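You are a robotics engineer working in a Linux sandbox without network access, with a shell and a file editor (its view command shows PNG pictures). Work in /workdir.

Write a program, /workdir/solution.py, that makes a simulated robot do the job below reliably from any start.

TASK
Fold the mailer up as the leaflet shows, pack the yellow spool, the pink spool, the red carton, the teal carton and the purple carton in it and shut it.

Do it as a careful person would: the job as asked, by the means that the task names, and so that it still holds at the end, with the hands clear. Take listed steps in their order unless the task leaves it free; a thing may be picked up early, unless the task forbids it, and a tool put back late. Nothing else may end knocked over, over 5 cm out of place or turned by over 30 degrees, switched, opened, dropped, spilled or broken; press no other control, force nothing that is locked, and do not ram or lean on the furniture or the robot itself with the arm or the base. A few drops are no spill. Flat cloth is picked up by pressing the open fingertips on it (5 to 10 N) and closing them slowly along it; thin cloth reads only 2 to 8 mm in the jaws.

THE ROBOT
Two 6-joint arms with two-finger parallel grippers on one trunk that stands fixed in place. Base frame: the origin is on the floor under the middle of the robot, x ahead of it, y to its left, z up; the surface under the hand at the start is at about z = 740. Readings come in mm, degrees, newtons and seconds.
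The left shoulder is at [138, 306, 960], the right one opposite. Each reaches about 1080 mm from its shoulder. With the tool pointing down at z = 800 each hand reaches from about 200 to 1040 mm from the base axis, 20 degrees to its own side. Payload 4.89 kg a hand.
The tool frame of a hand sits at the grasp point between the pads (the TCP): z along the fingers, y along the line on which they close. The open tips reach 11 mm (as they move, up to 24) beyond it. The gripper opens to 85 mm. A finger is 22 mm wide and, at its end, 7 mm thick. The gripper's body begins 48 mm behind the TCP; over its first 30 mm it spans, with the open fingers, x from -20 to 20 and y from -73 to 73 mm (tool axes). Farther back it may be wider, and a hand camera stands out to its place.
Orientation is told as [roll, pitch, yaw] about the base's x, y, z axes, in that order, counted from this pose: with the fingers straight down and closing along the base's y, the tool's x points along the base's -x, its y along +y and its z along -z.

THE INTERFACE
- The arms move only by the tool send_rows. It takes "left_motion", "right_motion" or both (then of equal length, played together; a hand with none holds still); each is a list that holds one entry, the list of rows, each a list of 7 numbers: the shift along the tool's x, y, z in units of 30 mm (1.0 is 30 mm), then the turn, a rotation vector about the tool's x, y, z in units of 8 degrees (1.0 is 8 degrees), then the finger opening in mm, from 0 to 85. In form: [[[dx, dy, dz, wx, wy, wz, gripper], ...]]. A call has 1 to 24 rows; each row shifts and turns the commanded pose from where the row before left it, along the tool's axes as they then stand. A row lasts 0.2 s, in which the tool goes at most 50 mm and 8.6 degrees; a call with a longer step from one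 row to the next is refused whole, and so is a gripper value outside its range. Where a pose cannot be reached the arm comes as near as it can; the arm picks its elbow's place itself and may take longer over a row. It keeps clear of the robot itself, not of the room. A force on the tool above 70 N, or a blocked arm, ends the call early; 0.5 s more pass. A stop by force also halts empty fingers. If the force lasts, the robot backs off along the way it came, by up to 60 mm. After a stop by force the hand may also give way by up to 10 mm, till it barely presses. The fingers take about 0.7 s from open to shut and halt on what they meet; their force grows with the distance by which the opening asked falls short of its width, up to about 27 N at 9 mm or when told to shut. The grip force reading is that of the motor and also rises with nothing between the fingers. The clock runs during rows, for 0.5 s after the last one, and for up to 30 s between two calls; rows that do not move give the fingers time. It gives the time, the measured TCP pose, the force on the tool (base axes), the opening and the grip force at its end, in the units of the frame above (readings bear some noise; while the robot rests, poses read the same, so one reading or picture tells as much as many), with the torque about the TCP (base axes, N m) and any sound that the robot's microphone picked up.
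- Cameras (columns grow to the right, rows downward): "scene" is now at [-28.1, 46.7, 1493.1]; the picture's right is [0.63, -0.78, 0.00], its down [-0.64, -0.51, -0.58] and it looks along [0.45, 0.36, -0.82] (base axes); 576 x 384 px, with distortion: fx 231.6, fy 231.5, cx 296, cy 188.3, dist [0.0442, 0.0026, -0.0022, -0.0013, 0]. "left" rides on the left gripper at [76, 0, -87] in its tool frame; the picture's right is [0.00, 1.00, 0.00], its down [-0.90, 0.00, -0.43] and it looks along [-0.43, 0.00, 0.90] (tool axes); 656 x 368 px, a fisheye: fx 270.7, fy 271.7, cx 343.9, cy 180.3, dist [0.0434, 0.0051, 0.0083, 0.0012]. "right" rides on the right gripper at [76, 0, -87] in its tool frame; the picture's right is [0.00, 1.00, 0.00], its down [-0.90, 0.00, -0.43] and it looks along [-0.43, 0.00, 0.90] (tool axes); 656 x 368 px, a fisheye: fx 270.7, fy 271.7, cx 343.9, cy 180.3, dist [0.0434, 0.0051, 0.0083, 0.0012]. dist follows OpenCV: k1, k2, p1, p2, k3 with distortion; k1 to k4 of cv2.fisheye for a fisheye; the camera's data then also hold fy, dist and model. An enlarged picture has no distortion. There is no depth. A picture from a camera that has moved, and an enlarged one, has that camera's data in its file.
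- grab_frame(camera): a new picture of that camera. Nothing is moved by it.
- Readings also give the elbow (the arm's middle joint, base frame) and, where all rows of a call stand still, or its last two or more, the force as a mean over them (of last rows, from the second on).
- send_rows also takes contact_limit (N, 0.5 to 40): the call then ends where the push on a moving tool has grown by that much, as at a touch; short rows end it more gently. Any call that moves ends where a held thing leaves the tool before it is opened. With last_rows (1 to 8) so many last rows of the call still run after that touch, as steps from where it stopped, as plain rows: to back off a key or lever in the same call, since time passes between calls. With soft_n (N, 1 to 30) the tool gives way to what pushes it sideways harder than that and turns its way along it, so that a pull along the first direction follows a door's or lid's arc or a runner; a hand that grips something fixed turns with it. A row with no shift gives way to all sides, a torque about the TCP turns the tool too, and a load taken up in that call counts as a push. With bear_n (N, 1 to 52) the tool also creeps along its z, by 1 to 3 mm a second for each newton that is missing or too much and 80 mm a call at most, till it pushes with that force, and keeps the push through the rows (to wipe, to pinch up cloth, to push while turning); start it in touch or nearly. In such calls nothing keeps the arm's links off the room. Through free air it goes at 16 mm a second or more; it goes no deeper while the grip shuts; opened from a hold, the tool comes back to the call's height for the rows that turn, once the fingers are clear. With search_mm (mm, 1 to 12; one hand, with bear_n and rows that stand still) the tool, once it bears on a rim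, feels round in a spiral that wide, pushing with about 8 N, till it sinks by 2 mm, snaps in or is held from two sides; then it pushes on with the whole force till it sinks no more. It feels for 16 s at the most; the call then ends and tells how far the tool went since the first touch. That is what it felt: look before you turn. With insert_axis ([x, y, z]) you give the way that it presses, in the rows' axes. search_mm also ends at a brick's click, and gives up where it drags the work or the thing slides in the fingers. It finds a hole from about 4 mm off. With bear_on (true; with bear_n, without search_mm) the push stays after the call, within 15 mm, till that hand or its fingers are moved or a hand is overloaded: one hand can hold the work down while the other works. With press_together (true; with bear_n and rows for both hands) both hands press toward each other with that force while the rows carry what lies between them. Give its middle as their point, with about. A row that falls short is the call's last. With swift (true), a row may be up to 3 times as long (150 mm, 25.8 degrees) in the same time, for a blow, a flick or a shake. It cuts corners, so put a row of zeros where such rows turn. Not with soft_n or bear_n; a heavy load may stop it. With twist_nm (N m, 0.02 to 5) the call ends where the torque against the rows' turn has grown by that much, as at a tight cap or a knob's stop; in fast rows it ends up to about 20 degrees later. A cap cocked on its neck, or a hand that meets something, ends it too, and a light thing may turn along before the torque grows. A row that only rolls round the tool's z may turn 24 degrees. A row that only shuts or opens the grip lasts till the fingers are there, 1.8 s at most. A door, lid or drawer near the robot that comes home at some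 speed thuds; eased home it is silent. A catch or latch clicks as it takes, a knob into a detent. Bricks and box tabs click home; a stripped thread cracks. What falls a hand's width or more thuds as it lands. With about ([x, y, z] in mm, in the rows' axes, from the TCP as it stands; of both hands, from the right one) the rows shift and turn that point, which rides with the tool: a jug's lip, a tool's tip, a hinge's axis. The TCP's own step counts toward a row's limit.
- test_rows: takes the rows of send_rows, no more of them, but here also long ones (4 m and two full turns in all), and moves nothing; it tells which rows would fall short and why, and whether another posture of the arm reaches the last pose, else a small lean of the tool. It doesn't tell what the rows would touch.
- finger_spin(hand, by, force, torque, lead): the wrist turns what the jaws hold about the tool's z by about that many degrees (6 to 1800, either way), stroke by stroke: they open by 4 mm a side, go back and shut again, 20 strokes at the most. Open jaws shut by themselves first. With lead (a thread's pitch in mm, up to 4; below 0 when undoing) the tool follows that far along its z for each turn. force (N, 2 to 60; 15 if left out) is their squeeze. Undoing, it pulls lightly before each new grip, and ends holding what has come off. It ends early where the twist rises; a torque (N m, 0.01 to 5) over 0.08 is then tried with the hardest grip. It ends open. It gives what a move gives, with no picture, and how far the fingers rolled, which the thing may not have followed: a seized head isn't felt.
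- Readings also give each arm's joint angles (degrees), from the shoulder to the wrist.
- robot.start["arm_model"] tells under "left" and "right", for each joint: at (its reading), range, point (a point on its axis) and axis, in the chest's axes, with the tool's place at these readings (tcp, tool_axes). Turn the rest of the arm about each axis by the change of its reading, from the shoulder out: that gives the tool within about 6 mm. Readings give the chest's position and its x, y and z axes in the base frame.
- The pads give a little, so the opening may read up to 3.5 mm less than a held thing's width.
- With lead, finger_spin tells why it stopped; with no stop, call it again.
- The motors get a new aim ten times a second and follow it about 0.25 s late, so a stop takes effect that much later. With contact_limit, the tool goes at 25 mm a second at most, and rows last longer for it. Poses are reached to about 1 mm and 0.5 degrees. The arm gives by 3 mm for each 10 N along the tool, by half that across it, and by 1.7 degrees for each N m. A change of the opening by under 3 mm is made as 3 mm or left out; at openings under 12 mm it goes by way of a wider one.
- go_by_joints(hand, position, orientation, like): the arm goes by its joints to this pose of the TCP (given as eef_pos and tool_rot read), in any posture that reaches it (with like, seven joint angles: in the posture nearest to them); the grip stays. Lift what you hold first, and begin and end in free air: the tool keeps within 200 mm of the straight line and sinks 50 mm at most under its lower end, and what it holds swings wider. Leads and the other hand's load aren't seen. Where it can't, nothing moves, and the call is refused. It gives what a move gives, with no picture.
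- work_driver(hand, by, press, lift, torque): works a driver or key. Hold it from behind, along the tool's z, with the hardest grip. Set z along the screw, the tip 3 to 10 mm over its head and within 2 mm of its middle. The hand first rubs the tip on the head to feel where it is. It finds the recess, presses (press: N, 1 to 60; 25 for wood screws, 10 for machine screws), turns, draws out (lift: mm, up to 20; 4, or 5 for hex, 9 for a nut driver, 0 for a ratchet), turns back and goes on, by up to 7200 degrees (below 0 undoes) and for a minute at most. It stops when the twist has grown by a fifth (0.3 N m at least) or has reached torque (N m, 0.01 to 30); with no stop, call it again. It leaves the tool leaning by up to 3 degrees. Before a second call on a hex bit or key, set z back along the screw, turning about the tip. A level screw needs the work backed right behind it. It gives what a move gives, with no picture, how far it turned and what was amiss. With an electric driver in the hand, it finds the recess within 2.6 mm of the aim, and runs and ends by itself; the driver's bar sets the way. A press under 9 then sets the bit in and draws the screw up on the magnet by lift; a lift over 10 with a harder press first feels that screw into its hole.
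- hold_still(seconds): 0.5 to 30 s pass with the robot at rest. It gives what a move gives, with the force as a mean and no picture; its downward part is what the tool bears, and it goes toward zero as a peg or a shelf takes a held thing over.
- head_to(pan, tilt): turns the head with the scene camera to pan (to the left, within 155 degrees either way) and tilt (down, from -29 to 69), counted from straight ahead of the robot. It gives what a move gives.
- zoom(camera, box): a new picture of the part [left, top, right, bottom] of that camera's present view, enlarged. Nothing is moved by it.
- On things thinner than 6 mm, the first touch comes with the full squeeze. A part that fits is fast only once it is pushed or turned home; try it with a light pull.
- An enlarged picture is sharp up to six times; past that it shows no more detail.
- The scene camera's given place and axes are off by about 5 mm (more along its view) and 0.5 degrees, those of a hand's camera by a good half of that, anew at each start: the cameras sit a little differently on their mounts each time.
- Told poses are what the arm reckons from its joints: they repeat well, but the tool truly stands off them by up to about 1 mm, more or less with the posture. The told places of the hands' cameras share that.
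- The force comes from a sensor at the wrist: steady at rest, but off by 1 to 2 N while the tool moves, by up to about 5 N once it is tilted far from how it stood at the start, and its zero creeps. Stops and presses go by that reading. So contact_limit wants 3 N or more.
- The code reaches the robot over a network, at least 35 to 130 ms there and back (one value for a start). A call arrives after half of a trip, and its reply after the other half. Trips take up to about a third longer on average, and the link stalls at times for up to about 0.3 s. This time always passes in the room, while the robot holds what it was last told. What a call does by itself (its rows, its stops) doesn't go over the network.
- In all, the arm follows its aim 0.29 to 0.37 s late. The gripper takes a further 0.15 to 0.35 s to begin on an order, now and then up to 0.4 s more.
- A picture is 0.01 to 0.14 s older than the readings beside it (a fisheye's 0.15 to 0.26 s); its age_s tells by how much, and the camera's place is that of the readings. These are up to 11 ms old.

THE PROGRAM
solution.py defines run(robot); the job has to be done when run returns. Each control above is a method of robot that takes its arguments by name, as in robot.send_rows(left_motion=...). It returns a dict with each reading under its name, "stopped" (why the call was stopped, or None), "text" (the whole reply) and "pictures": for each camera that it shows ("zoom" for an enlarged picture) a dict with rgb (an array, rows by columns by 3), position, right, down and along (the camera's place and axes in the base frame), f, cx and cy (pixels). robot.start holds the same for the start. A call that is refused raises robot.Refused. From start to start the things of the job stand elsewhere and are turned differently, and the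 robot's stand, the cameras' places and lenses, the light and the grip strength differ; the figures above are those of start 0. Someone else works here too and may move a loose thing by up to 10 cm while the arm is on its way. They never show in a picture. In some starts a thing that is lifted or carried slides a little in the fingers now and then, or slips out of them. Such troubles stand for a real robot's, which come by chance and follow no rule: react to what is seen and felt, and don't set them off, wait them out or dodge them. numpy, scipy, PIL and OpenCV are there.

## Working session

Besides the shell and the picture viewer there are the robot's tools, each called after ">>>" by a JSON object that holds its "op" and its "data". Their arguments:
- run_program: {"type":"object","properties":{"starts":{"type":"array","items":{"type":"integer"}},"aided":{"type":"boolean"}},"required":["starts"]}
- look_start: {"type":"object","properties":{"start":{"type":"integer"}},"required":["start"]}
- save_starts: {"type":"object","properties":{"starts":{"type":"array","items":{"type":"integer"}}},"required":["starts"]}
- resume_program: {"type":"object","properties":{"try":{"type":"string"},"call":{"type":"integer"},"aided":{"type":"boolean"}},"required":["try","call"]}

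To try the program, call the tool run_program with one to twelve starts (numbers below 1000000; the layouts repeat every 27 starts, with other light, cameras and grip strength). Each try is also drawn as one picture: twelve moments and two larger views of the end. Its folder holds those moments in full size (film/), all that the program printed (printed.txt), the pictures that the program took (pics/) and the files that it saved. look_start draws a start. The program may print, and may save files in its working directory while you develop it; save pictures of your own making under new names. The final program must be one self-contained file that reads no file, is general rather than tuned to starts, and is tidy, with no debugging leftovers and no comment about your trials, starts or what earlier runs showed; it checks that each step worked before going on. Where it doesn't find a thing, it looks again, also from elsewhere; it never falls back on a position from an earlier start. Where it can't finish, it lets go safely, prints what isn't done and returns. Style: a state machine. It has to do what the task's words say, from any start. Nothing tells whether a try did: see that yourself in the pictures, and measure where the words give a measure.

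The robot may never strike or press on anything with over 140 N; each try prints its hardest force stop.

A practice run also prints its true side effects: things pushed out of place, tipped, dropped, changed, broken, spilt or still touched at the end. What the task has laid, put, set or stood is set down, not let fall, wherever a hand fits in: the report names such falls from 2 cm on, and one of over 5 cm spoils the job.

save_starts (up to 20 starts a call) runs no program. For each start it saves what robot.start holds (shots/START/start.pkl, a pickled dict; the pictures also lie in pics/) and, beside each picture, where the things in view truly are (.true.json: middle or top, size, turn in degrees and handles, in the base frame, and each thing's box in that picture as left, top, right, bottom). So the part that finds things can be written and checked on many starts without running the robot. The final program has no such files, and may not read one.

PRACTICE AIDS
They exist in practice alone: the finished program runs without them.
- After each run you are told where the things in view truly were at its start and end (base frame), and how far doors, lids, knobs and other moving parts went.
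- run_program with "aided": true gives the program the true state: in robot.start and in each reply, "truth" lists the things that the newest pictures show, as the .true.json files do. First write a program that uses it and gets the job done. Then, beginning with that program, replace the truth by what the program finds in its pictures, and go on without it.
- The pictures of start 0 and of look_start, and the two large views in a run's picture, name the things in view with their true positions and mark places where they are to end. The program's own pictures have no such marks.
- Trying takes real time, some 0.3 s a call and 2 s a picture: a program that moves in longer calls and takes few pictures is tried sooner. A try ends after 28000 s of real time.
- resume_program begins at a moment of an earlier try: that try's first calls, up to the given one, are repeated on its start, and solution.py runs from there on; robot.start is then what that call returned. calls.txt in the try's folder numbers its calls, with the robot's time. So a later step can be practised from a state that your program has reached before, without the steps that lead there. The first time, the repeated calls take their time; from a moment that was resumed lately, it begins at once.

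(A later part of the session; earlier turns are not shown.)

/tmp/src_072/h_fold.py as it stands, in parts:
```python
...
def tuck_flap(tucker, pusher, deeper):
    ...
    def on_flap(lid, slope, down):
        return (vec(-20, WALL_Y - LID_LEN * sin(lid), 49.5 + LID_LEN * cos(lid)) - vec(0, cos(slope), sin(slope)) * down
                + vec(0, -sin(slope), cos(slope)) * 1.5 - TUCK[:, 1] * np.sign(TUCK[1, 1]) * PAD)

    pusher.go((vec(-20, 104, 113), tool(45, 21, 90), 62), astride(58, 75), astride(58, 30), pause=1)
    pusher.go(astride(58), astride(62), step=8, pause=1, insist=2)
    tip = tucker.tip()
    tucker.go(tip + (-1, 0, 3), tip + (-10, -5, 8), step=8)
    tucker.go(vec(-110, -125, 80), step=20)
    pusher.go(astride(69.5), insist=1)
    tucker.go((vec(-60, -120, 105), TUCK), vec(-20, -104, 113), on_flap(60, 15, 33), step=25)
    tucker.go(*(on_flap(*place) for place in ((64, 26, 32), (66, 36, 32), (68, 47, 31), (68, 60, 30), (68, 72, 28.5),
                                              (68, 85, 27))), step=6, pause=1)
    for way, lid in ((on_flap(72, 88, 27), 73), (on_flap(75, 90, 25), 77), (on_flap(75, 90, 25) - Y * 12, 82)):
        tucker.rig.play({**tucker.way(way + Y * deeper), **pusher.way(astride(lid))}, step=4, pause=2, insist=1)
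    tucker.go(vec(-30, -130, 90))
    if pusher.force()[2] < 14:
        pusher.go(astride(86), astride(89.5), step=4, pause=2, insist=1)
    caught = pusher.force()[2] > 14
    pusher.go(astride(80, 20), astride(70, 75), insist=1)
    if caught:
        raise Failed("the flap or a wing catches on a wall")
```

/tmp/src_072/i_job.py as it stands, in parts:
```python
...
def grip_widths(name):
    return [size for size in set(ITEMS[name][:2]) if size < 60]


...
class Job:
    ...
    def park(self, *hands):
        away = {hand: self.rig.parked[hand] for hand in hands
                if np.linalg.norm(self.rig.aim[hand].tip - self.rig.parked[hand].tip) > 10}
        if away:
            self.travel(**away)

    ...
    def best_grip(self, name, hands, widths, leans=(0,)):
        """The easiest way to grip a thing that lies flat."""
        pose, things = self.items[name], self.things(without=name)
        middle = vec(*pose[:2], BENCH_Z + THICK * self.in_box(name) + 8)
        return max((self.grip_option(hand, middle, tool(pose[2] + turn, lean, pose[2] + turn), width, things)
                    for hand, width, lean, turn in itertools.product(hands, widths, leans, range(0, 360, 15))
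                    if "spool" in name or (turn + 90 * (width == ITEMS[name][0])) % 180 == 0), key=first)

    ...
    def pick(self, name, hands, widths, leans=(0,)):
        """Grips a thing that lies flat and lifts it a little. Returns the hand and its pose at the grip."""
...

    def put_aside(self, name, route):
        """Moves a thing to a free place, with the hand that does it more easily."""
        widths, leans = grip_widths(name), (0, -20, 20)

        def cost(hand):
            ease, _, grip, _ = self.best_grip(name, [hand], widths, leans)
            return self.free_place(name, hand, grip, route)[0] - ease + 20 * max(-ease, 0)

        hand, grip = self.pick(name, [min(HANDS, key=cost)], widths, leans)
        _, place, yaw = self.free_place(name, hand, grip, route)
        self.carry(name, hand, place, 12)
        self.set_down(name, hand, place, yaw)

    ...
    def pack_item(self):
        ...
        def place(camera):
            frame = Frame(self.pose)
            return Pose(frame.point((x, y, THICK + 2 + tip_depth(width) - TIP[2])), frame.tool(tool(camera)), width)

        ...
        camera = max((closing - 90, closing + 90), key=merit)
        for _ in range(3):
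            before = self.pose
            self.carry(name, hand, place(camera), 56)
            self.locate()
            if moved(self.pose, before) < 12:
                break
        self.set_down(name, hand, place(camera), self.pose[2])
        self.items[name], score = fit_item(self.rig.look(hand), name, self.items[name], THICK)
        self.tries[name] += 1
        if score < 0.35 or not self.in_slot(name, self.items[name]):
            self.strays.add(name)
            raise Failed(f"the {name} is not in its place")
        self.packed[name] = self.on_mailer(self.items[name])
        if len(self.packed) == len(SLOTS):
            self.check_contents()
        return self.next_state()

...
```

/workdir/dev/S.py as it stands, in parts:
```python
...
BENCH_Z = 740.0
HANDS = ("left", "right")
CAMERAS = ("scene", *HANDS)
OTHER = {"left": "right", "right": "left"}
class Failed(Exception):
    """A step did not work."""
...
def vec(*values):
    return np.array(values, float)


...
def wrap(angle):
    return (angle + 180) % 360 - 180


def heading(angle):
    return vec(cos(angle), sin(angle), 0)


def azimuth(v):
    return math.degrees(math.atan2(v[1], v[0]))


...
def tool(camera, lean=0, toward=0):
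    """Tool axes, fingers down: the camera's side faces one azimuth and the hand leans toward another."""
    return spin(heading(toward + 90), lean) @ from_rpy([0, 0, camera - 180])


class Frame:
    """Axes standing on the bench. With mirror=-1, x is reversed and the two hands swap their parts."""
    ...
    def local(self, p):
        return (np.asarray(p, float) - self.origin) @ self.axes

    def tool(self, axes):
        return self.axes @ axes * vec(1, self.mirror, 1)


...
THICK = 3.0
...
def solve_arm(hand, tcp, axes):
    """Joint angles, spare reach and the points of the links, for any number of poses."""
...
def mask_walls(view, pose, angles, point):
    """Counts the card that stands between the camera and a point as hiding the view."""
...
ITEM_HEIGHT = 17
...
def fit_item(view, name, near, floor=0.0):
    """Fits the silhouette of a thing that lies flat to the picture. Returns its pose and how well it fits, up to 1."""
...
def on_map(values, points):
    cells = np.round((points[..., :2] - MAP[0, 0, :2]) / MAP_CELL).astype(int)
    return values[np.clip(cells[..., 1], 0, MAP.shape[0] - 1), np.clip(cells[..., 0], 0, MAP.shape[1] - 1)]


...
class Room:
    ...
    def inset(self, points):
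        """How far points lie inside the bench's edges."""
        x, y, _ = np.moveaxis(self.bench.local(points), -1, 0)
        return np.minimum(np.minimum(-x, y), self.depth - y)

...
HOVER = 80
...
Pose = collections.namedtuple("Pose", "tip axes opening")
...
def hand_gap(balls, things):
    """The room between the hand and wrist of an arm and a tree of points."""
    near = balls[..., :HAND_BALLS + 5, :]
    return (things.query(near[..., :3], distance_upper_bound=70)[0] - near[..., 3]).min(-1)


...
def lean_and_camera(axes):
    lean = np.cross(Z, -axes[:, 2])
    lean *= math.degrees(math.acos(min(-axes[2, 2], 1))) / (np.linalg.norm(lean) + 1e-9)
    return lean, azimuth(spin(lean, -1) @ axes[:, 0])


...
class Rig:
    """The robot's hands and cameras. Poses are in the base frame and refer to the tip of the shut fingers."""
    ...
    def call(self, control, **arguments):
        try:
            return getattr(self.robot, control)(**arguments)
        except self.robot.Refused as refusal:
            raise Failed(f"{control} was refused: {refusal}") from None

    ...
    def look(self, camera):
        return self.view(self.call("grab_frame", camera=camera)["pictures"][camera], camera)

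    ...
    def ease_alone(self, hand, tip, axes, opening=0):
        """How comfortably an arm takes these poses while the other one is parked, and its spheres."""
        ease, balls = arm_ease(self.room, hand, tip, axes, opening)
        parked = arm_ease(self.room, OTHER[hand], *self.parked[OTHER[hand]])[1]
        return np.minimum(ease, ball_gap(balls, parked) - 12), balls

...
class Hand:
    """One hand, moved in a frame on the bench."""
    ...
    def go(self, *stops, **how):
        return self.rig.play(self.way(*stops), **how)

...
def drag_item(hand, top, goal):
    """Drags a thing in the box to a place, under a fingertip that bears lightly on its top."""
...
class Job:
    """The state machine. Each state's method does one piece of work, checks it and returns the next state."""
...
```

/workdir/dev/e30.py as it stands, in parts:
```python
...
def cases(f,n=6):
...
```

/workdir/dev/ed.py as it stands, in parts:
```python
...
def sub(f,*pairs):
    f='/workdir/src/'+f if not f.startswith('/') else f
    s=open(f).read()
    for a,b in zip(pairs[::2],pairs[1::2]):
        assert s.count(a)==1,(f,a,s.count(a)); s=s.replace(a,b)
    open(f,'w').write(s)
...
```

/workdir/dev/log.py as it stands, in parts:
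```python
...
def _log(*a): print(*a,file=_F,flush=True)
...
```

View /tmp/m.png

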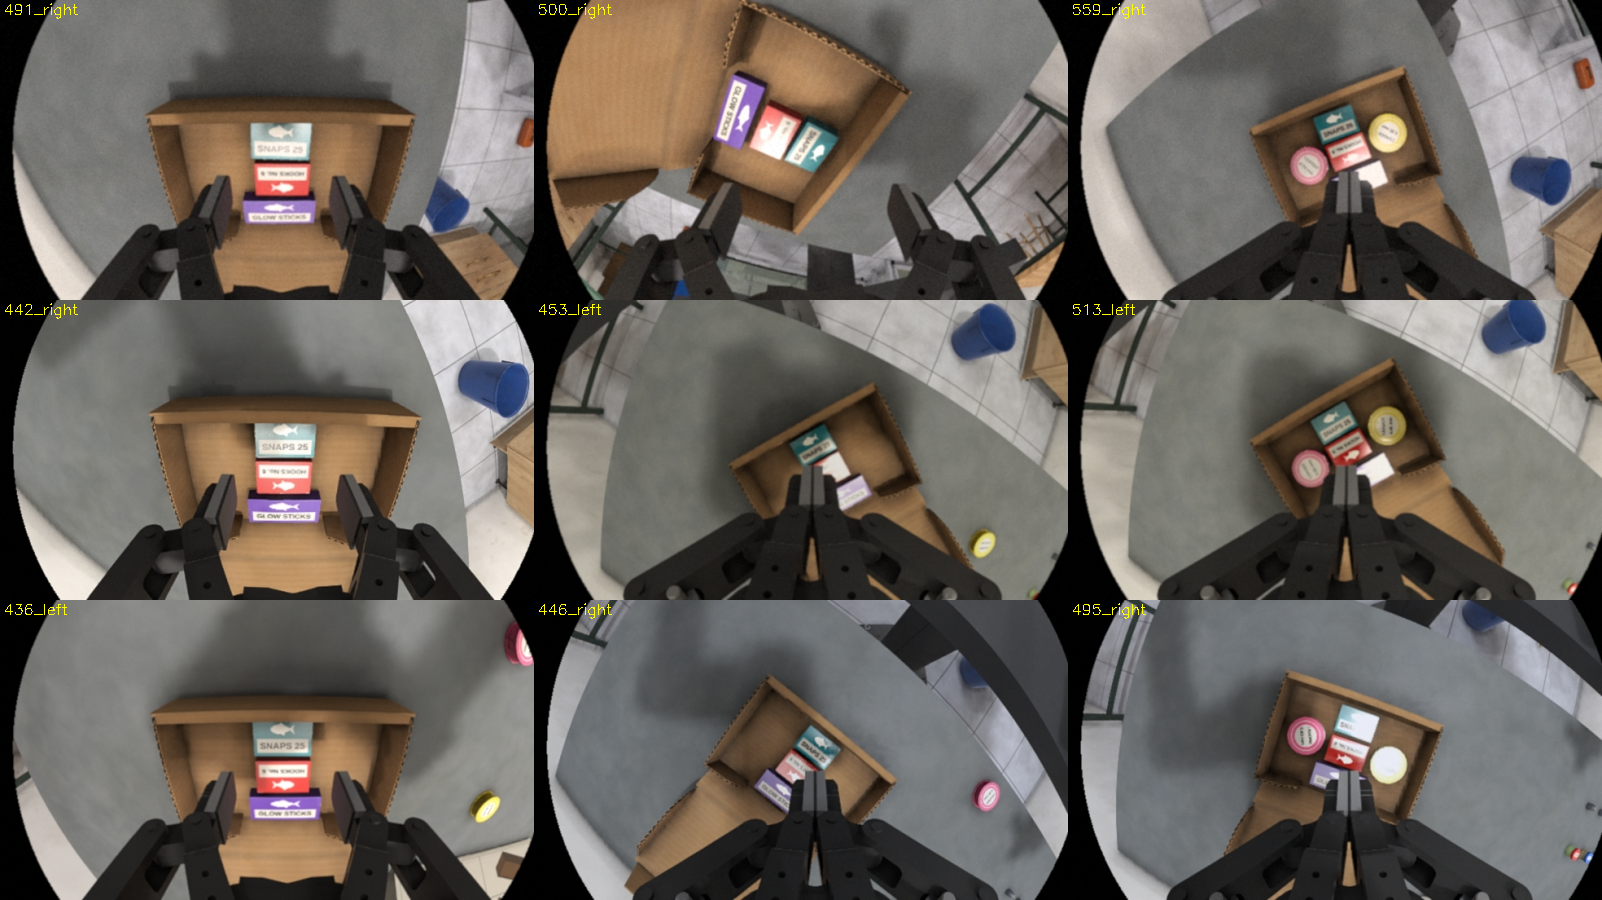

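```bash
cd /workdir && grep -n -A14 "^def mask_walls" src/d_fit.py; sed -n '/## shut_lid/,$p' runs/072_start2345/log.txt | grep -v "crossing\|^  @" | grep "tuck_flap\|##\|!!" | cut -c1-200 | head -70; grep "@" runs/072_start2345/log.txt | tail -12 | cut -c1-100; ls runs/073*; cat runs/073*/log.txt | head -20 | cut -c1-260
```

```text
106:def mask_walls(view, pose, angles, point):
107-    """Counts the card that stands between the camera and a point as hiding the view."""
108-    cover = np.zeros_like(view.clear)
109-    for name, (turn, shift) in place_panels(pose, angles).items():
110-        if np.prod(([view.placement()[0], point] - shift) @ turn[:, 2]) < 0:
111-            draw_panel(view, cover, name, turn, shift)
112-    view.clear[(cover > 0) & is_card(view.colours())] = 0
113-
114-
115-def by_likeness(views, pose, shapes):
116-    """Sorts sets of crease angles by how much card and how little else they cover. The first wins a near tie."""
117-    scores = np.zeros(len(shapes))
118-    for view in views * (len(shapes) > 1):
119-        votes = np.where(is_card(view.colours()), 1, -1) * view.clear
120-        area = (np.linalg.norm(view.placement()[0] - Frame(pose).origin) / view.lens["f"]) ** 2
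## shut_lid call 516 t 863.4 cpu 116
  527 888.8 tuck_flap:1470 l[19.9 67.9 78.2] F[0.4 1.6 0.9] w62.3 |  
  528 890.8 tuck_flap:1471 l[20.3 47.4 54.6] F[-0.7  2.2  1.7] w62.3 |  
  529 892.3 tuck_flap:1473 r[102.6 -73.2  61.3] F[ 0.1  0.1 -1.1] w0.0 |  
  530 893.6 tuck_flap:1474 r[ 109.2 -124.3   79.4] F[ 0.1  0.2 -0.9] w0.0 |  
  531 894.5 tuck_flap:1475 l[20.6 45.7 51.2] F[-0.2  2.1  2.7] w62.7 |  
  532 896.8 tuck_flap:1476 r[ 18.8 -81.4 105.4] F[ 0.9  0.5 -0.7] w0.0 |  
  533 900.3 tuck_flap:1477 r[ 19.1 -62.1  69.4] F[ 1.2 -3.   0.8] w0.0 |  
  534 902.0 tuck_flap:1480 l[20.1 47.4 47.9] F[-0.2  7.5  0.5] w63.5 r[ 18.8 -60.7  61.3] F[-0.2 -6.3  3.5] w0.0 |  
  535 904.1 tuck_flap:1480 l[20.4 46.9 49.3] F[-1.7  8.1  6.1] w64.2 r[ 19.  -61.6  58. ] F[ 0.  -4.9  5. ] w0.0 |  
  536 905.8 tuck_flap:1480 l[20.9 45.2 52.4] F[0.2 2.3 3. ] w61.9 r[ 18.8 -72.5  55.3] F[ 0.6  1.6 -1. ] w0.0 |  stopped in row 4 (left hand): the held thing left the tool; the comman 
  537 907.5 tuck_flap:1480 l[21.  43.4 51. ] F[-2.2  3.2 16.5] w65.7 r[ 19.8 -72.4  55.8] F[ 0.4  1.1 -0.8] w0.0 |  
  538 909.5 tuck_flap:1481 r[  30.9 -129.7   90.4] F[ 0.5  0.9 -1.3] w0.0 |  
  539 910.5 tuck_flap:1485 l[ 20.5  73.4 100.8] F[0.  1.1 0.3] w61.6 |  stopped in row 3 (left hand): the held thing left the tool; the comman 
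  540 911.6 tuck_flap:1485 l[ 19.7  82.1 114.6] F[ 0.4  0.4 -0.5] w61.6 |  
!! FAILED shut_lid the flap or a wing catches on a wall
## arrange call 542 t 917.3 cpu 117
## shut_lid call 545 t 917.3 cpu 117
  556 940.3 tuck_flap:1470 l[19.9 67.6 78.4] F[0.5 1.2 1. ] w61.6 |  
  557 942.2 tuck_flap:1471 l[20.  46.3 54. ] F[0.5 2.  1.1] w61.9 |  
  558 943.5 tuck_flap:1473 r[102.  -74.9  60.7] F[-0.3  1.3 -0.1] w0.0 |  
  559 944.8 tuck_flap:1474 r[ 109.3 -126.3   79.4] F[0.2 1.1 0.5] w0.0 |  
  560 945.7 tuck_flap:1475 l[20.7 44.8 50.7] F[0.4 1.1 0.3] w61.6 |  
  561 947.8 tuck_flap:1476 r[ 18.8 -82.8 105. ] F[0.9 1.  0. ] w0.0 |  
  562 951.3 tuck_flap:1477 r[ 19.2 -63.1  69.2] F[ 0.9 -1.8  1.6] w0.0 |  
  563 953.0 tuck_flap:1480 l[19.8 46.1 48.5] F[ 0.9  7.8 -1.2] w63.1 r[ 19.  -61.2  64. ] F[ 1.1 -8.3  9.6] w0.0 |  
  564 954.5 tuck_flap:1480 l[20.4 46.  49.2] F[0.8 8.8 3.3] w63.8 r[ 19.1 -61.7  59.4] F[ 0.2 -7.7  9. ] w0.0 |  
  565 956.2 tuck_flap:1480 l[21.1 43.8 50.7] F[-1.4  3.2 13. ] w65.0 r[ 19.  -71.7  55.1] F[0.7 2.4 0. ] w0.0 |  
  566 957.5 tuck_flap:1481 r[  28.7 -131.5   89.6] F[ 0.6  2.5 -0.4] w0.0 |  
  567 959.6 tuck_flap:1483 l[21.9 44.3 49.2] F[-0.5  4.5 17.8] w66.9 |  
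  568 960.9 tuck_flap:1485 l[20.1 66.8 90.2] F[0.5 0.5 1.1] w60.8 |  stopped in row 4 (left hand): the held thing left the tool; the comman 
  569 962.0 tuck_flap:1485 l[ 19.7  81.5 115. ] F[0.6 1.  0.4] w60.8 |  
!! FAILED shut_lid the flap or a wing catches on a wall
## arrange call 571 t 966.8 cpu 118
## shut_lid call 574 t 966.8 cpu 119
  585 989.5 tuck_flap:1470 l[20.2 67.6 77.9] F[0.2 1.1 0.8] w61.9 |  
  586 991.5 tuck_flap:1471 l[19.9 46.3 54. ] F[0.5 1.9 0.4] w62.3 |  
  587 993.0 tuck_flap:1473 r[103.2 -72.9  61.3] F[ 0.3  0.4 -0.7] w0.0 |  
  588 994.3 tuck_flap:1474 r[ 109.5 -124.7   79.7] F[ 0.5  0.9 -0.3] w0.0 |  
  589 995.2 tuck_flap:1475 l[19.5 44.7 49.6] F[0.7 0.9 0.3] w61.9 |  
  590 997.4 tuck_flap:1476 r[ 19.6 -81.7 105.5] F[ 0.8  0.9 -0.9] w0.0 |  
  591 1000.9 tuck_flap:1477 r[ 19.6 -62.4  69.9] F[ 1.2 -1.6  0.8] w0.0 |  
  592 1002.6 tuck_flap:1480 l[20.1 47.4 48. ] F[0.  9.3 0.6] w63.8 r[ 19.8 -59.2  65.6] F[  1.5 -10.7  11.8] w0.0 |  
  593 1004.7 tuck_flap:1480 l[20.3 47.1 49.2] F[0.5 9.7 4.7] w65.0 r[ 19.7 -60.   61.5] F[  1.4 -11.5  12.8] w0.0 |  
  594 1007.2 tuck_flap:1480 l[20.7 45.  51.2] F[-2.1  5.6 15.1] w65.0 r[ 19.  -69.   55.9] F[ 1.1  1.5 -0.7] w0.0 |  
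  595 1008.3 tuck_flap:1481 r[  29.  -130.2   90.2] F[ 0.8  1.5 -0.5] w0.0 |  
  596 1009.6 tuck_flap:1485 l[ 20.3  78.4 108.8] F[-0.3  0.9  0.1] w61.9 |  stopped in row 3 (left hand): the held thing left the tool; the comman 
  597 1010.8 tuck_flap:1485 l[ 20.5  82.4 114.2] F[-0.   0.8  0.8] w61.9 |  
!! FAILED shut_lid the flap or a wing catches on a wall
## arrange call 599 t 1015.4 cpu 120
## shut_lid call 602 t 1015.4 cpu 121
  613 1038.7 tuck_flap:1470 l[19.2 66.4 78.7] F[0.2 0.8 0. ] w61.9 |  
  614 1040.5 tuck_flap:1471 l[19.5 45.7 54.5] F[-0.4  3.   0.7] w62.7 |  
  615 1042.1 tuck_flap:1473 r[102.9 -74.1  61.5] F[-0.3  0.6  0. ] w0.0 |  
  616 1043.4 tuck_flap:1474 r[ 109.8 -125.8   80.1] F[ 0.   0.  -0.3] w0.0 |  
  617 1044.3 tuck_flap:1475 l[19.1 44.4 51.5] F[-0.9  1.2  1.1] w62.3 |  
  618 1046.4 tuck_flap:1476 r[ 19.3 -81.6 105.8] F[ 0.8  0.5 -0.6] w0.0 |  
  619 1049.9 tuck_flap:1477 r[ 19.5 -62.4  69.1] F[ 0.3 -3.1 -0.1] w0.0 |  
  620 1051.7 tuck_flap:1480 l[20.1 44.7 50.1] F[0.6 5.5 1. ] w63.1 r[ 19.7 -57.9  60.3] F[ 1.  -3.6 -0.4] w0.0 |  
  621 1053.2 tuck_flap:1480 l[19.8 44.2 49.6] F[-0.7  4.3  4.3] w63.1 r[ 19.9 -58.6  55.4] F[ 2.  -3.9 -1. ] w0.0 |  
  622 1054.9 tuck_flap:1480 l[19.9 42.5 45.8] F[-0.8  1.   3.1] w62.3 r[ 20.2 -69.9  55.7] F[ 1.3  1.8 -0.4] w0.0 |  
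  623 1056.0 tuck_flap:1481 r[  29.6 -130.3   90. ] F[ 1.4  1.2 -0.4] w0.0 |  
  624 1057.5 tuck_flap:1483 l[19.5 42.  40.6] F[-1.   0.1  1.8] w62.3 |  
  625 1059.0 tuck_flap:1485 l[ 19.8  82.5 115.3] F[-0.1 -0.1 -0.3] w61.9 |  
  @ locate [ 648.2 -126.8  -47.8] err None tilt None share 0.79 | 
  @ locate [ 647.7 -126.8  -47.9] err None tilt None share 0.75 | 
  @ locate [ 646.5 -125.7  -47.8] err None tilt None share 0.61 | 
  @ locate [ 648.2 -126.6  -47.8] err None tilt None share 0.8 | 
  @ locate [ 648.8 -125.6  -47.9] err None tilt None share 0.75 | 
  @ locate [ 649.  -125.   -47.9] err None tilt None share 0.7 | 
  @ locate [ 649.2 -124.6  -48. ] err None tilt None share 0.62 | 
  @ locate [ 649.7 -124.   -48. ] err None tilt None share 0.65 | 
  @ locate [ 649.5 -123.2  -48. ] err None tilt None share 0.68 | 
  @ locate [ 650.9 -122.6  -47.9] err None tilt None share 0.68 | 
  @ locate [ 650.6 -121.9  -47.9] err None tilt None share 0.7 | 
  @ locate [ 649.5 -122.6  -48. ] err None tilt None share 0.84 | 
calls.txt
film
film.png
pics
printed.txt
solution.pycat: 'runs/073*/log.txt': No such file or directory
```

```bash
cd /workdir/dev && cat ed.py && cat > p1.py <<'E'
from ed import *
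sub('i_job.py',
'''        widths, leans = grip_widths(name), (0, -20, 20)

        def cost(hand):
''','''        widths, leans = grip_widths(name), (0, -20, 20, -35, 35)

        def cost(hand):
''',
'''        hand, grip = self.pick(name, [min(HANDS, key=cost)], widths, leans)
''','''        if self.best_grip(name, HANDS, widths, leans)[0] < -6:
            self.draw_out(name)
        hand, grip = self.pick(name, [min(HANDS, key=cost)], widths, leans)
''',
'''    def put_aside(self, name, route):
''','''    def draw_out(self, name):
        """Drags a thing that the jaws cannot get round toward open bench."""
        def space(point):
            return min(room.inset(point), on_map(room.low, point), things.query(point)[0] + 15)

        def ease(option):
            hand, axes = option
            tips = np.array([point + Z * rise for point in (top, goal) for rise in (0, HOVER - ITEM_HEIGHT)])
            room_left, balls = self.rig.ease_alone(hand, tips, np.tile(axes, (4, 1, 1)))
            detour = abs(solve_arm(hand, top, axes)[0][5]) / 60 + np.linalg.norm(lean_and_camera(axes)[0]) / 5
            return min(room_left.min(), hand_gap(balls, things).min() + 5, 12) - detour + 5

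        room, things = self.rig.room, self.things(without=name)
        top = vec(*self.items[name][:2], BENCH_Z + ITEM_HEIGHT)
        way = max((heading(angle) * 50 for angle in range(0, 360, 15)),
                  key=lambda way: space(top + way / 2) + space(top + way))
        goal = top + way
        hand, axes = best = max(((hand, tool(camera, lean, azimuth(way) + veer)) for hand, camera, lean, veer
                                 in itertools.product(HANDS, range(0, 360, 30), (0, 15, 30), (-45, 0, 45))), key=ease)
        if ease(best) < -15:
            raise Failed(f"the hands have no room at the {name}")
        self.park(OTHER[hand])
        self.travel(**{hand: Pose(vec(*top[:2], BENCH_Z + HOVER), axes, 0)})
        drag_item(Hand(self.rig, hand, Frame()), Frame().local(top), goal[:2])
        self.items[name][:2] = goal[:2]

    def put_aside(self, name, route):
''',
'''        self.items[name], score = fit_item(self.rig.look(hand), name, self.items[name], THICK)
''','''        view = self.rig.look(hand)
        mask_walls(view, self.pose, self.angles, place(camera).tip + Z * ITEM_HEIGHT)
        self.items[name], score = fit_item(view, name, self.items[name], THICK)
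''')
E
python3 p1.py && ./cat && cat > e31.py <<'E'
from e30 import *
class Stop(Exception): pass
def one(f):
    out=[]
    for J,name in cases(f,14):
        room=J.rig.room; p=J.items[name].copy(); L=(0,-20,20,-35,35)
        if J.best_grip(name,HANDS,grip_widths(name),(0,))[0]>0 or J.best_grip(name,HANDS,grip_widths(name),L)[0]>=-6: continue
        info={}
        def travel(**g):
            fr=sys._getframe(1).f_locals; info.update(e=round(fr['ease'](fr['best'])),hand=fr['hand'],way=fr['way'],lc=lean_and_camera(fr['axes']))
        J.travel=travel; J.park=lambda *a:None; S.drag_item=lambda *a:None
        try: J.draw_out(name)
        except Failed as e: info['fail']=1
        out.append((f.split('/')[-2],name,p,round(room.depth-room.bench.local((*p[:2],0))[1]),round(float(on_map(room.tall,p))),info,'then',round(J.best_grip(name,HANDS,grip_widths(name),L)[0])))
    return out
if __name__=='__main__':
    fs=sorted(glob.glob('/workdir/runs/072_start*/snaps.pkl')+glob.glob('/workdir/runs/066_start*/snaps.pkl'))
    for r in sum(Pool(2).map(one,fs),[]): print(*r)
E
time python3 e31.py | cut -c1-230
```

```text
import os
def sub(f,*pairs):
    f='/workdir/src/'+f if not f.startswith('/') else f
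    s=open(f).read()
    for a,b in zip(pairs[::2],pairs[1::2]):
        assert s.count(a)==1,(f,a,s.count(a)); s=s.replace(a,b)
    open(f,'w').write(s)
def cut(f,a,b,new):
    f='/workdir/src/'+f; s=open(f).read(); assert s.count(a)==1,(a,s.count(a)); i=s.index(a); j=s.index(b,i+1) if b else len(s); open(f,'w').write(s[:i]+new+s[j:])
066_start440 red carton [851.  -2. 209.] 47 675 {'e': 4, 'hand': 'right', 'way': array([-25.,  43.,   0.]), 'lc': (array([ -8., -29.,   0.]), -150.0)} then 16
066_start440 red carton [844.  12. 231.] 54 662 {'e': 5, 'hand': 'right', 'way': array([-35.,  35.,   0.]), 'lc': (array([-21., -21.,   0.]), -120.00000000000001)} then 13
066_start440 red carton [838.  23. 224.] 60 649 {'e': 10, 'hand': 'right', 'way': array([-35.,  35.,   0.]), 'lc': (array([ -0., -15.,   0.]), -150.0)} then 18
066_start440 red carton [854.  -2. 230.] 44 681 {'e': 9, 'hand': 'right', 'way': array([-35.,  35.,   0.]), 'lc': (array([ -0., -30.,   0.]), -150.0)} then 9
066_start440 red carton [847.  34. 219.] 50 644 {'e': 5, 'hand': 'right', 'way': array([-43.,  25.,   0.]), 'lc': (array([  8., -29.,   0.]), -150.0)} then 19
066_start444 purple carton [679. 622. 135.] 270 40 {'e': 14, 'hand': 'left', 'way': array([-43., -25.,   0.]), 'lc': (array([14., -4.,  0.]), -150.0)} then 18
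066_start444 purple carton [660. 647. 108.] 290 41 {'e': 14, 'hand': 'left', 'way': array([-48., -13.,   0.]), 'lc': (array([  4., -14.,   0.]), -150.0)} then 21
066_start451 red carton [836. 298. 136.] 59 395 {'e': 11, 'hand': 'left', 'way': array([-50.,   0.,   0.]), 'lc': (array([ -0., -30.,   0.]), 180.0)} then 25
066_start451 red carton [842. 204. 129.] 53 490 {'e': 8, 'hand': 'left', 'way': array([-50.,   0.,   0.]), 'lc': (array([-21., -21.,   0.]), 150.0)} then 19
066_start451 red carton [833. 326. 132.] 62 370 {'e': 13, 'hand': 'left', 'way': array([-50.,   0.,   0.]), 'lc': (array([ -0., -15.,   0.]), -150.0)} then 25
066_start451 purple carton [580. 727. 108.] 319 44 {'e': 14, 'hand': 'left', 'way': array([-48., -13.,   0.]), 'lc': (array([  4., -14.,   0.]), -120.00000000000001)} then 25
066_start454 teal carton [831.  35.  70.] 65 600 {'e': 14, 'hand': 'right', 'way': array([-35.,  35.,   0.]), 'lc': (array([ -0., -15.,   0.]), -150.0)} then 10
066_start454 teal carton [854.  14.  64.] 43 624 {'e': 10, 'hand': 'left', 'way': array([-43.,  25.,   0.]), 'lc': (array([  8., -29.,   0.]), 180.0)} then 1
066_start454 teal carton [847.  50.  53.] 49 588 {'e': 11, 'hand': 'right', 'way': array([-48.,  13.,   0.]), 'lc': (array([ 15., -26.,   0.]), -150.0)} then 16
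066_start454 teal carton [852. 103.  31.] 44 532 {'e': 6, 'hand': 'right', 'way': array([-50.,   0.,   0.]), 'lc': (array([ 21., -21.,   0.]), -150.0)} then 9
066_start454 purple carton [647. 718.  83.] 246 32 {'e': 11, 'hand': 'left', 'way': array([-43.,  25.,   0.]), 'lc': (array([  8., -29.,   0.]), -150.0)} then 9
072_start1200 purple carton [679. 622. 135.] 267 40 {'e': 14, 'hand': 'left', 'way': array([-43., -25.,   0.]), 'lc': (array([14., -4.,  0.]), -150.0)} then 17
072_start1200 purple carton [660. 647. 108.] 286 39 {'e': 14, 'hand': 'left', 'way': array([-48., -13.,   0.]), 'lc': (array([  4., -14.,   0.]), -120.00000000000001)} then 20
072_start1777 teal carton [839.  56.  35.] 55 568 {'e': 6, 'hand': 'right', 'way': array([-48.,  13.,   0.]), 'lc': (array([ 15., -26.,   0.]), -150.0)} then 19
072_start1777 teal carton [854.  -2.  64.] 40 628 {'e': 7, 'hand': 'right', 'way': array([-35.,  35.,   0.]), 'lc': (array([ -0., -30.,   0.]), 180.0)} then -10
072_start1777 teal carton [847.  34.  53.] 47 592 {'e': 8, 'hand': 'right', 'way': array([-43.,  25.,   0.]), 'lc': (array([  8., -29.,   0.]), -150.0)} then 13
072_start1777 teal carton [852.  87.  31.] 42 536 {'e': 4, 'hand': 'right', 'way': array([-50.,   0.,   0.]), 'lc': (array([ 21., -21.,   0.]), -150.0)} then 15
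072_start4096 red carton [836.  26. 136.] 58 674 {'e': 11, 'hand': 'right', 'way': array([-43.,  25.,   0.]), 'lc': (array([  8., -29.,   0.]), -150.0)} then 19
072_start4096 red carton [833.  54. 132.] 61 650 {'e': 10, 'hand': 'right', 'way': array([-48.,  13.,   0.]), 'lc': (array([ -4., -14.,   0.]), -150.0)} then 25
072_start4096 red carton [839.  56. 132.] 55 649 {'e': 11, 'hand': 'right', 'way': array([-48.,  13.,   0.]), 'lc': (array([ 15., -26.,   0.]), -150.0)} then 22
072_start4096 red carton [854.  -2. 161.] 40 711 {'e': 8, 'hand': 'right', 'way': array([-35.,  35.,   0.]), 'lc': (array([ -0., -30.,   0.]), 180.0)} then -13
072_start4096 red carton [847.  34. 150.] 47 674 {'e': 11, 'hand': 'right', 'way': array([-48.,  13.,   0.]), 'lc': (array([ 15., -26.,   0.]), -150.0)} then 12
072_start4096 purple carton [583. 698. 118.] 315 44 {'e': 14, 'hand': 'left', 'way': array([-50.,   0.,   0.]), 'lc': (array([ -0., -15.,   0.]), -150.0)} then 26
real	1m6.104s
user	1m56.917s
sys	0m0.238s
```

```bash
cd /workdir && cat > dev/x2.py <<'E'
_play=Rig.play
def _pl(self,ways,*a,**k):
    r=_play(self,ways,*a,**k)
    import sys; fr=sys._getframe(1); names=[]
    while fr: names.append(fr.f_code.co_name); fr=fr.f_back
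    if 'tuck_flap' in names and 'truth' in self.readings:
        for c in CAMERAS: self.call('grab_frame',camera=c)
        m=_T.get('mailer'); J=_J[0]; f=Frame(J.pose)
        g=lambda n:_T['mailer '+n]['now'] if 'mailer '+n in _T else 0
        _log('     TRUE bw',g('back wall'),'lid',g('lid'),'eff',round(g('back wall')+g('lid')-90,1),'flap',g('flap'),'box',f.local(m['centre']),round(wrap(m['yaw']-J.pose[2]),1),'flapmid',f.local(_T['mailer lid flap']['centre']) if 'mailer lid flap' in _T else '')
    return r
Rig.play=_pl
_run=run
def run(robot):
    if robot.start['time_s']<5: Job(robot).run()
    else: _run(robot)
E
dev/res 072 2345 516 dev/x2.py
```

```text
2363 solution.py
07:14:52
```

>>> {"op": "resume_program", "data": {"try": "072_start2345", "call": 516, "aided": true}}

```text
start 2345: the program ran to its end; ended at 924 s after 68 calls; force stops 0; side effects: none; picture: runs/075_start2345/film.png
truly, at the start (base frame, mm): mailer middle [776.0, 58.0, 741.0], turned -159.0 degrees; yellow spool middle [983.0, 252.0, 748.0], turned -49.0 degrees; mailer inside top [776.0, 57.0, 743.0], turned -159.0 degrees; pink spool middle [834.0, 255.0, 748.0], turned 116.0 degrees; red carton middle [553.0, -198.0, 748.0], turned -24.0 degrees; teal carton middle [533.0, -53.0, 748.0], turned 162.0 degrees; purple carton middle [627.0, -153.0, 748.0], turned -162.0 degrees; mailer right lid wing middle [735.0, -159.0, 741.0], turned to 0.0 degrees (shut 90.0, open 0.0); mailer lid flap middle [872.0, -196.0, 741.0], turned to 0.0 degrees (shut 90.0, open 0.0); mailer right front ear middle [624.0, 105.0, 741.0], turned to -0.0 degrees (shut 90.0, open 0.0); mailer inner wall middle [723.0, 199.0, 741.0], turned to -0.0 degrees (shut 90.0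, open 0.0); mailer right back ear middle [692.0, -75.0, 741.0], turned to 0.0 degrees (shut 90.0, open 0.0); mailer lid middle [842.0, -116.0, 741.0], turned to -0.0 degrees (shut 90.0, open 0.0); mailer wall top middle [732.0, 174.0, 741.0], turned to -0.0 degrees (shut 90.0, open 0.0); mailer front wall middle [742.0, 148.0, 741.0], turned to -0.0 degrees (shut 90.0, open 0.0); mailer back wall middle [810.0, -31.0, 741.0], turned to -0.0 degrees (shut 90.0, open 0.0)
truly, at the end (base frame, mm): mailer middle [648.0, -126.0, 741.0], turned -48.0 degrees
truly, parts that move: mailer right lid wing turns from 90 (shut) to 0 (open) degrees: 0 at the start, 0 to 158.9 on the way, 91.5 at the end; mailer lid flap turns from 90 (shut) to 0 (open) degrees: 0 at the start, 0 to 94 on the way, 89.5 at the end; mailer right front ear turns from 90 (shut) to 0 (open) degrees: -0 at the start, -51.7 to 143.8 on the way, 89.6 at the end; mailer inner wall turns from 90 (shut) to 0 (open) degrees: -0 at the start, -0 to 108.9 on the way, 93.7 at the end; mailer right back ear turns from 90 (shut) to 0 (open) degrees: 0 at the start, -51.6 to 163.2 on the way, 89.4 at the end; mailer lid turns from 90 (shut) to 0 (open) degrees: -0 at the start, -0 to 89.4 on the way, 89.4 at the end; mailer wall top turns from 90 (shut) to 0 (open) degrees: -0 at the start, -0 to 97.3 on the way, 85.4 at the end; mailer front wall turns from 90 (shut) to 0 (open) degrees: -0 at the start, -0.1 to 90.7 on the way, 89.4 at the end
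```

```bash
cd /workdir; ls runs/075_start2345; grep "tuck_flap\|TRUE\|!!" runs/075_start2345/log.txt | cut -c1-190
```

```text
calls.txt
film
film.png
log.txt
pics
printed.txt
snaps.pkl
solution.py
  528 887.3 tuck_flap:1470 l[20.3 68.1 80.1] F[0.8 1.3 1. ] w62.3 | bw=80 fw=89 iw=94 lid=40 rbe=93 rfe=90 rlw=92 rs=90 wt=85 
     TRUE bw 80.0 lid 40.3 eff 30.3 flap 0 box [ 0.3 -1.5  2. ] -0.2 flapmid [  0.6  79.2 188. ]
  532 889.6 tuck_flap:1471 l[19.9 47.3 56.2] F[0.2 3.1 1.5] w62.3 | bw=91 lbe=95 lid=55 lf=49 rbe=93 rfe=90 rlw=92 rs=90 wt=85 
     TRUE bw 90.7 lid 55.3 eff 56.0 flap 0 box [ 0.3 -1.5  2. ] 0.8 flapmid [  0.4 -59.5 119. ]
  536 891.3 tuck_flap:1473 r[103.7 -71.   60.4] F[-0.6  0.3 -0.8] w0.0 | bw=91 lbe=95 lid=55 lf=49 rbe=93 rfe=90 rlw=92 rs=90 wt=85 
     TRUE bw 90.6 lid 55.1 eff 55.7 flap 0 box [ 1.1 -2.2  1. ] -0.2 flapmid [  1.1 -60.2 120. ]
  540 893.1 tuck_flap:1474 r[ 110.4 -124.1   78.9] F[-0.2  0.3 -0.7] w0.0 | bw=91 lbe=95 llw=92 lid=55 lf=49 rbe=93 rfe=90 rlw=92 rs=90 
     TRUE bw 90.6 lid 55.1 eff 55.7 flap 0 box [ 0.4 -2.9  1. ] -0.2 flapmid [  1.1 -60.2 120. ]
  544 894.5 tuck_flap:1475 l[20.1 45.5 53. ] F[-0.   2.1  3. ] w62.7 | bw=91 lbe=95 llw=92 lid=62 lf=49 rbe=93 rlw=92 rs=90 wt=85 
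     TRUE bw 90.7 lid 61.7 eff 62.4 flap 0 box [-0.2 -5.1  1. ] -0.2 flapmid [  0.2 -70.2 104. ]
  548 896.9 tuck_flap:1476 r[ 20.  -81.2 105.5] F[ 0.1  0.6 -0.3] w0.0 | bw=91 fw=89 iw=94 lbe=95 lid=62 lf=49 rbe=93 rlw=92 wt=85 
     TRUE bw 90.6 lid 61.7 eff 62.3 flap 0 box [ 0.6 -5.7  1. ] -0.2 flapmid [  0.3 -71.6 104. ]
  552 900.9 tuck_flap:1477 r[ 20.1 -62.3  69.1] F[ 0.5 -3.6  1.3] w0.0 | bw=88 fw=89 iw=94 lbe=95 lid=71 lf=89 rbe=93 rlw=92 wt=85 
     TRUE bw 88.2 lid 71.4 eff 69.6 flap 0 box [0.1 2.8 1. ] 0.8 flapmid [  0.2 -55.3  77. ]
  556 903.0 tuck_flap:1480 l[20.2 46.9 50.1] F[ 0.3  6.6 -2. ] w63.5 r[ 19.9 -61.1  59.7] F[ 1.2 -4.8  1.7] w0.0 | bw=86 fw=89 iw=94 lbe=95 lid=77 lf=93 rbe=93 rlw=92 wt=85 
     TRUE bw 86.5 lid 77.1 eff 73.6 flap 0 box [-0.6  3.4  2. ] -0.2 flapmid [  0.1 -53.9  68. ]
  560 904.9 tuck_flap:1480 l[20.5 46.3 48.2] F[-0.1  6.8 -1.1] w63.5 r[ 19.7 -61.4  55.5] F[ 0.5 -5.1  1.5] w0.0 | bw=86 fw=89 iw=94 lid=79 lf=94 rbe=93 rfe=90 rlw=92 wt=85 
     TRUE bw 86.3 lid 79.0 eff 75.3 flap 0 box [0.1 2.8 1. ] -0.2 flapmid [  0.1 -53.9  64. ]
  564 907.2 tuck_flap:1480 l[20.9 43.8 48. ] F[0.1 1.7 4.3] w62.7 r[ 19.8 -72.3  55.3] F[ 0.3  1.4 -0.6] w0.0 | bw=86 fw=89 iw=94 lid=81 lf=92 rbe=90 rfe=90 rlw=92 wt=85 
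     TRUE bw 86.2 lid 81.2 eff 77.4 flap 0 box [ 0.3 -0.1  1. ] -0.2 flapmid [  0.3 -58.1  59. ]
  568 908.7 tuck_flap:1481 r[  30.1 -129.3   89.1] F[ 1.   1.3 -0.7] w0.0 | bw=86 fw=89 lbe=89 lid=82 lf=92 rbe=89 rlw=92 rs=90 wt=85 
     TRUE bw 86.2 lid 81.6 eff 77.8 flap 0 box [ 0.3 -0.1  1. ] -0.2 flapmid [ -0.3 -58.9  58. ]
  572 910.6 tuck_flap:1483 l[20.5 43.  42.6] F[-0.2  1.3  2.8] w62.7 | bw=87 fw=89 lbe=89 lid=89 lf=90 rbe=89 rlw=92 rs=90 wt=85 
     TRUE bw 87.1 lid 89.3 eff 86.4 flap 0 box [-0.4 -0.8  1. ] -0.2 flapmid [ -0.3 -60.3  38. ]
  576 912.5 tuck_flap:1485 l[ 19.9  83.2 116.6] F[0.5 0.7 0.7] w62.3 | bw=87 fw=89 iw=94 lbe=89 lid=89 lf=90 rbe=89 rlw=92 wt=85 
     TRUE bw 87.1 lid 89.4 eff 86.5 flap 0 box [-0.4 -0.8  1. ] -0.2 flapmid [ -0.3 -60.3  38. ]
```

```bash
cd /workdir/dev && cat > p1.py <<'E'
from ed import *
sub('h_fold.py',
'''    tucker.go(*(on_flap(*place) for place in ((64, 26, 32), (66, 36, 32), (68, 47, 31), (68, 60, 30), (68, 72, 28.5),
                                              (68, 85, 27))), step=6, pause=1)
''','''    tucker.go(*(on_flap(*place) for place in ((64, 26, 32), (66, 36, 32), (68, 47, 31), (68, 60, 30), (68, 72, 28.5))),
              on_flap(68, 85, 27) + Y * deeper, step=6, pause=2)
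''')
E
python3 p1.py; cd ..; dev/res 072 2345 516 dev/x2.py
```

```text
2363 solution.py
07:30:41
```

>>> {"op": "resume_program", "data": {"try": "072_start2345", "call": 516, "aided": true}}

```text
start 2345: the program ran to its end; ended at 926 s after 72 calls; force stops 0; side effects: none; picture: runs/076_start2345/film.png
truly, at the start (base frame, mm): mailer middle [776.0, 58.0, 741.0], turned -159.0 degrees; yellow spool middle [983.0, 252.0, 748.0], turned -49.0 degrees; mailer inside top [776.0, 57.0, 743.0], turned -159.0 degrees; pink spool middle [834.0, 255.0, 748.0], turned 116.0 degrees; red carton middle [553.0, -198.0, 748.0], turned -24.0 degrees; teal carton middle [533.0, -53.0, 748.0], turned 162.0 degrees; purple carton middle [627.0, -153.0, 748.0], turned -162.0 degrees; mailer right lid wing middle [735.0, -159.0, 741.0], turned to 0.0 degrees (shut 90.0, open 0.0); mailer lid flap middle [872.0, -196.0, 741.0], turned to 0.0 degrees (shut 90.0, open 0.0); mailer right front ear middle [624.0, 105.0, 741.0], turned to -0.0 degrees (shut 90.0, open 0.0); mailer inner wall middle [723.0, 199.0, 741.0], turned to -0.0 degrees (shut 90.0, open 0.0); mailer right back ear middle [692.0, -75.0, 741.0], turned to 0.0 degrees (shut 90.0, open 0.0); mailer lid middle [842.0, -116.0, 741.0], turned to -0.0 degrees (shut 90.0, open 0.0); mailer wall top middle [732.0, 174.0, 741.0], turned to -0.0 degrees (shut 90.0, open 0.0); mailer front wall middle [742.0, 148.0, 741.0], turned to -0.0 degrees (shut 90.0, open 0.0); mailer back wall middle [810.0, -31.0, 741.0], turned to -0.0 degrees (shut 90.0, open 0.0)
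truly, at the end (base frame, mm): mailer middle [647.0, -127.0, 741.0], turned -48.0 degrees
truly, parts that move: mailer right lid wing turns from 90 (shut) to 0 (open) degrees: 0 at the start, 0 to 92.2 on the way, 91.5 at the end; mailer lid flap turns from 90 (shut) to 0 (open) degrees: 0 at the start, 0 to 96 on the way, 87.9 at the end; mailer right front ear turns from 90 (shut) to 0 (open) degrees: -0 at the start, -0 to 89.6 on the way, 89.6 at the end; mailer inner wall turns from 90 (shut) to 0 (open) degrees: -0 at the start, -0 to 93.7 on the way, 93.7 at the end; mailer right back ear turns from 90 (shut) to 0 (open) degrees: 0 at the start, 0 to 93.5 on the way, 89.4 at the end; mailer lid turns from 90 (shut) to 0 (open) degrees: -0 at the start, -0 to 91.5 on the way, 91.5 at the end; mailer wall top turns from 90 (shut) to 0 (open) degrees: -0 at the start, -0 to 85.4 on the way, 85.4 at the end; mailer front wall turns from 90 (shut) to 0 (open) degrees: -0 at the start, -0 to 89.9 on the way, 89.4 at the end
```

```bash
cd /workdir; grep "tuck_flap\|TRUE\|!!" runs/076_start2345/log.txt | sed 's/| bw.*lf=/ lf=/' | cut -c1-150
```

```text
  528 887.1 tuck_flap:1470 l[19.8 67.  78.4] F[0.2 0.9 1.6] w62.3 | bw=80 fw=90 iw=94 lid=43 rbe=93 rfe=90 rlw=92 rs=90 wt=85 
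     TRUE bw 79.4 lid 42.7 eff 32.1 flap 0 box [ 0.5 -1.6  1. ] -0.1 flapmid [ -0.  77. 188.]
  532 889.4 tuck_flap:1471 l[19.6 46.  54.4] F[0.4 2.1 2.4] w62.3  lf=49 rbe=93 rfe=90 rlw=92 rs=90 wt=85 
     TRUE bw 90.6 lid 58.0 eff 58.6 flap 0 box [ 0.5 -1.6  1. ] -0.1 flapmid [  0.8 -62.5 113. ]
  536 891.1 tuck_flap:1473 r[103.6 -70.6  60.7] F[-0.3  0.4 -1.2] w0.0  lf=49 rbe=93 rfe=90 rlw=92 rs=90 wt=85 
     TRUE bw 90.6 lid 57.8 eff 58.4 flap 0 box [ 0.5 -1.6  1. ] -0.1 flapmid [  0.8 -62.5 113. ]
  540 892.8 tuck_flap:1474 r[ 110.6 -123.9   79.1] F[-0.4  0.9 -1. ] w0.0  lf=49 rbe=93 rfe=90 rlw=92 rs=90 
     TRUE bw 90.6 lid 57.3 eff 57.9 flap 0 box [ 0.5 -1.6  1. ] -0.1 flapmid [  0.8 -62.5 114. ]
  544 894.1 tuck_flap:1475 l[19.6 44.3 51.2] F[-0.2  1.7  2.5] w62.7  lf=49 rbe=94 rlw=92 rs=90 wt=85 
     TRUE bw 90.6 lid 64.2 eff 64.8 flap 0 box [ 0.7 -5.8  1. ] -0.1 flapmid [  0.6 -73.1  98. ]
  548 896.7 tuck_flap:1476 r[ 20.3 -80.9 105.4] F[ 1.   0.5 -1. ] w0.0  lf=49 rbe=94 rlw=92 wt=85 
     TRUE bw 90.6 lid 63.8 eff 64.4 flap 0 box [ 0.7 -5.8  1. ] -0.1 flapmid [ -0.1 -73.8  99. ]
  552 900.8 tuck_flap:1477 r[ 20.1 -58.7  69.8] F[ 1.2 -6.   1.4] w0.0  lf=95 rbe=93 rlw=92 wt=85 
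     TRUE bw 86.2 lid 73.6 eff 69.8 flap 0 box [-0.5  3.3  1. ] -0.1 flapmid [ -0.5 -51.9  76. ]
  556 902.9 tuck_flap:1480 l[19.3 46.5 47.9] F[ 0.3  6.5 -1.2] w63.5 r[ 19.9 -60.5  60.6] F[ 1.8 -4.6  1.4] w0.0  lf=96 rbe=90 rfe=90 rlw=92 wt=85 
     TRUE bw 85.8 lid 78.0 eff 73.8 flap 0 box [-0.5  3.3  1. ] -0.1 flapmid [ -0.4 -53.3  67. ]
  560 904.8 tuck_flap:1480 l[19.6 45.4 46.8] F[-0.3  7.7  0.4] w63.5 r[ 19.9 -61.7  55.7] F[ 1.5 -5.2 -0.4] w0.0  lf=96 rbe=90 rfe=90 rlw=92 wt=85 
     TRUE bw 86.1 lid 79.9 eff 76.0 flap 0 box [-0.4  1.9  2. ] -0.1 flapmid [ -0.3 -54.7  62. ]
  564 907.0 tuck_flap:1480 l[19.8 42.4 44.1] F[-0.1  1.2  1.2] w64.2 r[ 20.1 -72.3  55.3] F[ 0.5  1.6 -0.9] w0.0  lf=92 rbe=89 rfe=90 rlw=92 wt=85 sto
  565 908.7 tuck_flap:1480 l[19.9 42.  44.4] F[-0.2  0.1  2.5] w61.9 r[ 20.  -72.3  55.3] F[ 0.8  1.5 -0.9] w0.0  lf=92 rbe=89 rfe=90 rlw=92 wt=85 
     TRUE bw 86.5 lid 84.3 eff 80.8 flap 0 box [-0.2 -2.3  1. ] -0.1 flapmid [  0.  -61.8  51. ]
     TRUE bw 86.5 lid 84.3 eff 80.8 flap 0 box [-0.2 -2.3  1. ] -0.1 flapmid [  0.  -61.8  51. ]
  572 910.5 tuck_flap:1481 r[  29.7 -130.2   89.7] F[ 1.1  1.3 -1.5] w0.0  lf=92 rbe=89 rlw=92 rs=90 wt=85 
     TRUE bw 86.6 lid 84.4 eff 81.0 flap 0 box [-0.2 -2.3  1. ] -0.1 flapmid [  0.  -61.8  51. ]
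  576 912.4 tuck_flap:1483 l[20.1 41.7 40.5] F[ 0.2 -0.3  1.8] w61.6  lf=88 rbe=89 rlw=92 rs=90 wt=85 
     TRUE bw 87.3 lid 91.5 eff 88.8 flap 0 box [-0.2 -2.3  1. ] -0.1 flapmid [  0.1 -63.2  33. ]
  580 914.3 tuck_flap:1485 l[ 19.8  82.2 114.9] F[0.2 0.5 0.3] w61.6  lf=88 rbe=89 rlw=92 wt=85 
     TRUE bw 87.3 lid 91.5 eff 88.8 flap 0 box [-0.2 -2.3  1. ] -0.1 flapmid [  0.1 -63.2  33. ]
```

```bash
cd /workdir && dev/build dev/log.py; python3 dev/lint.py
```

```text
2338 solution.py
07:33:06
long lines 0
```

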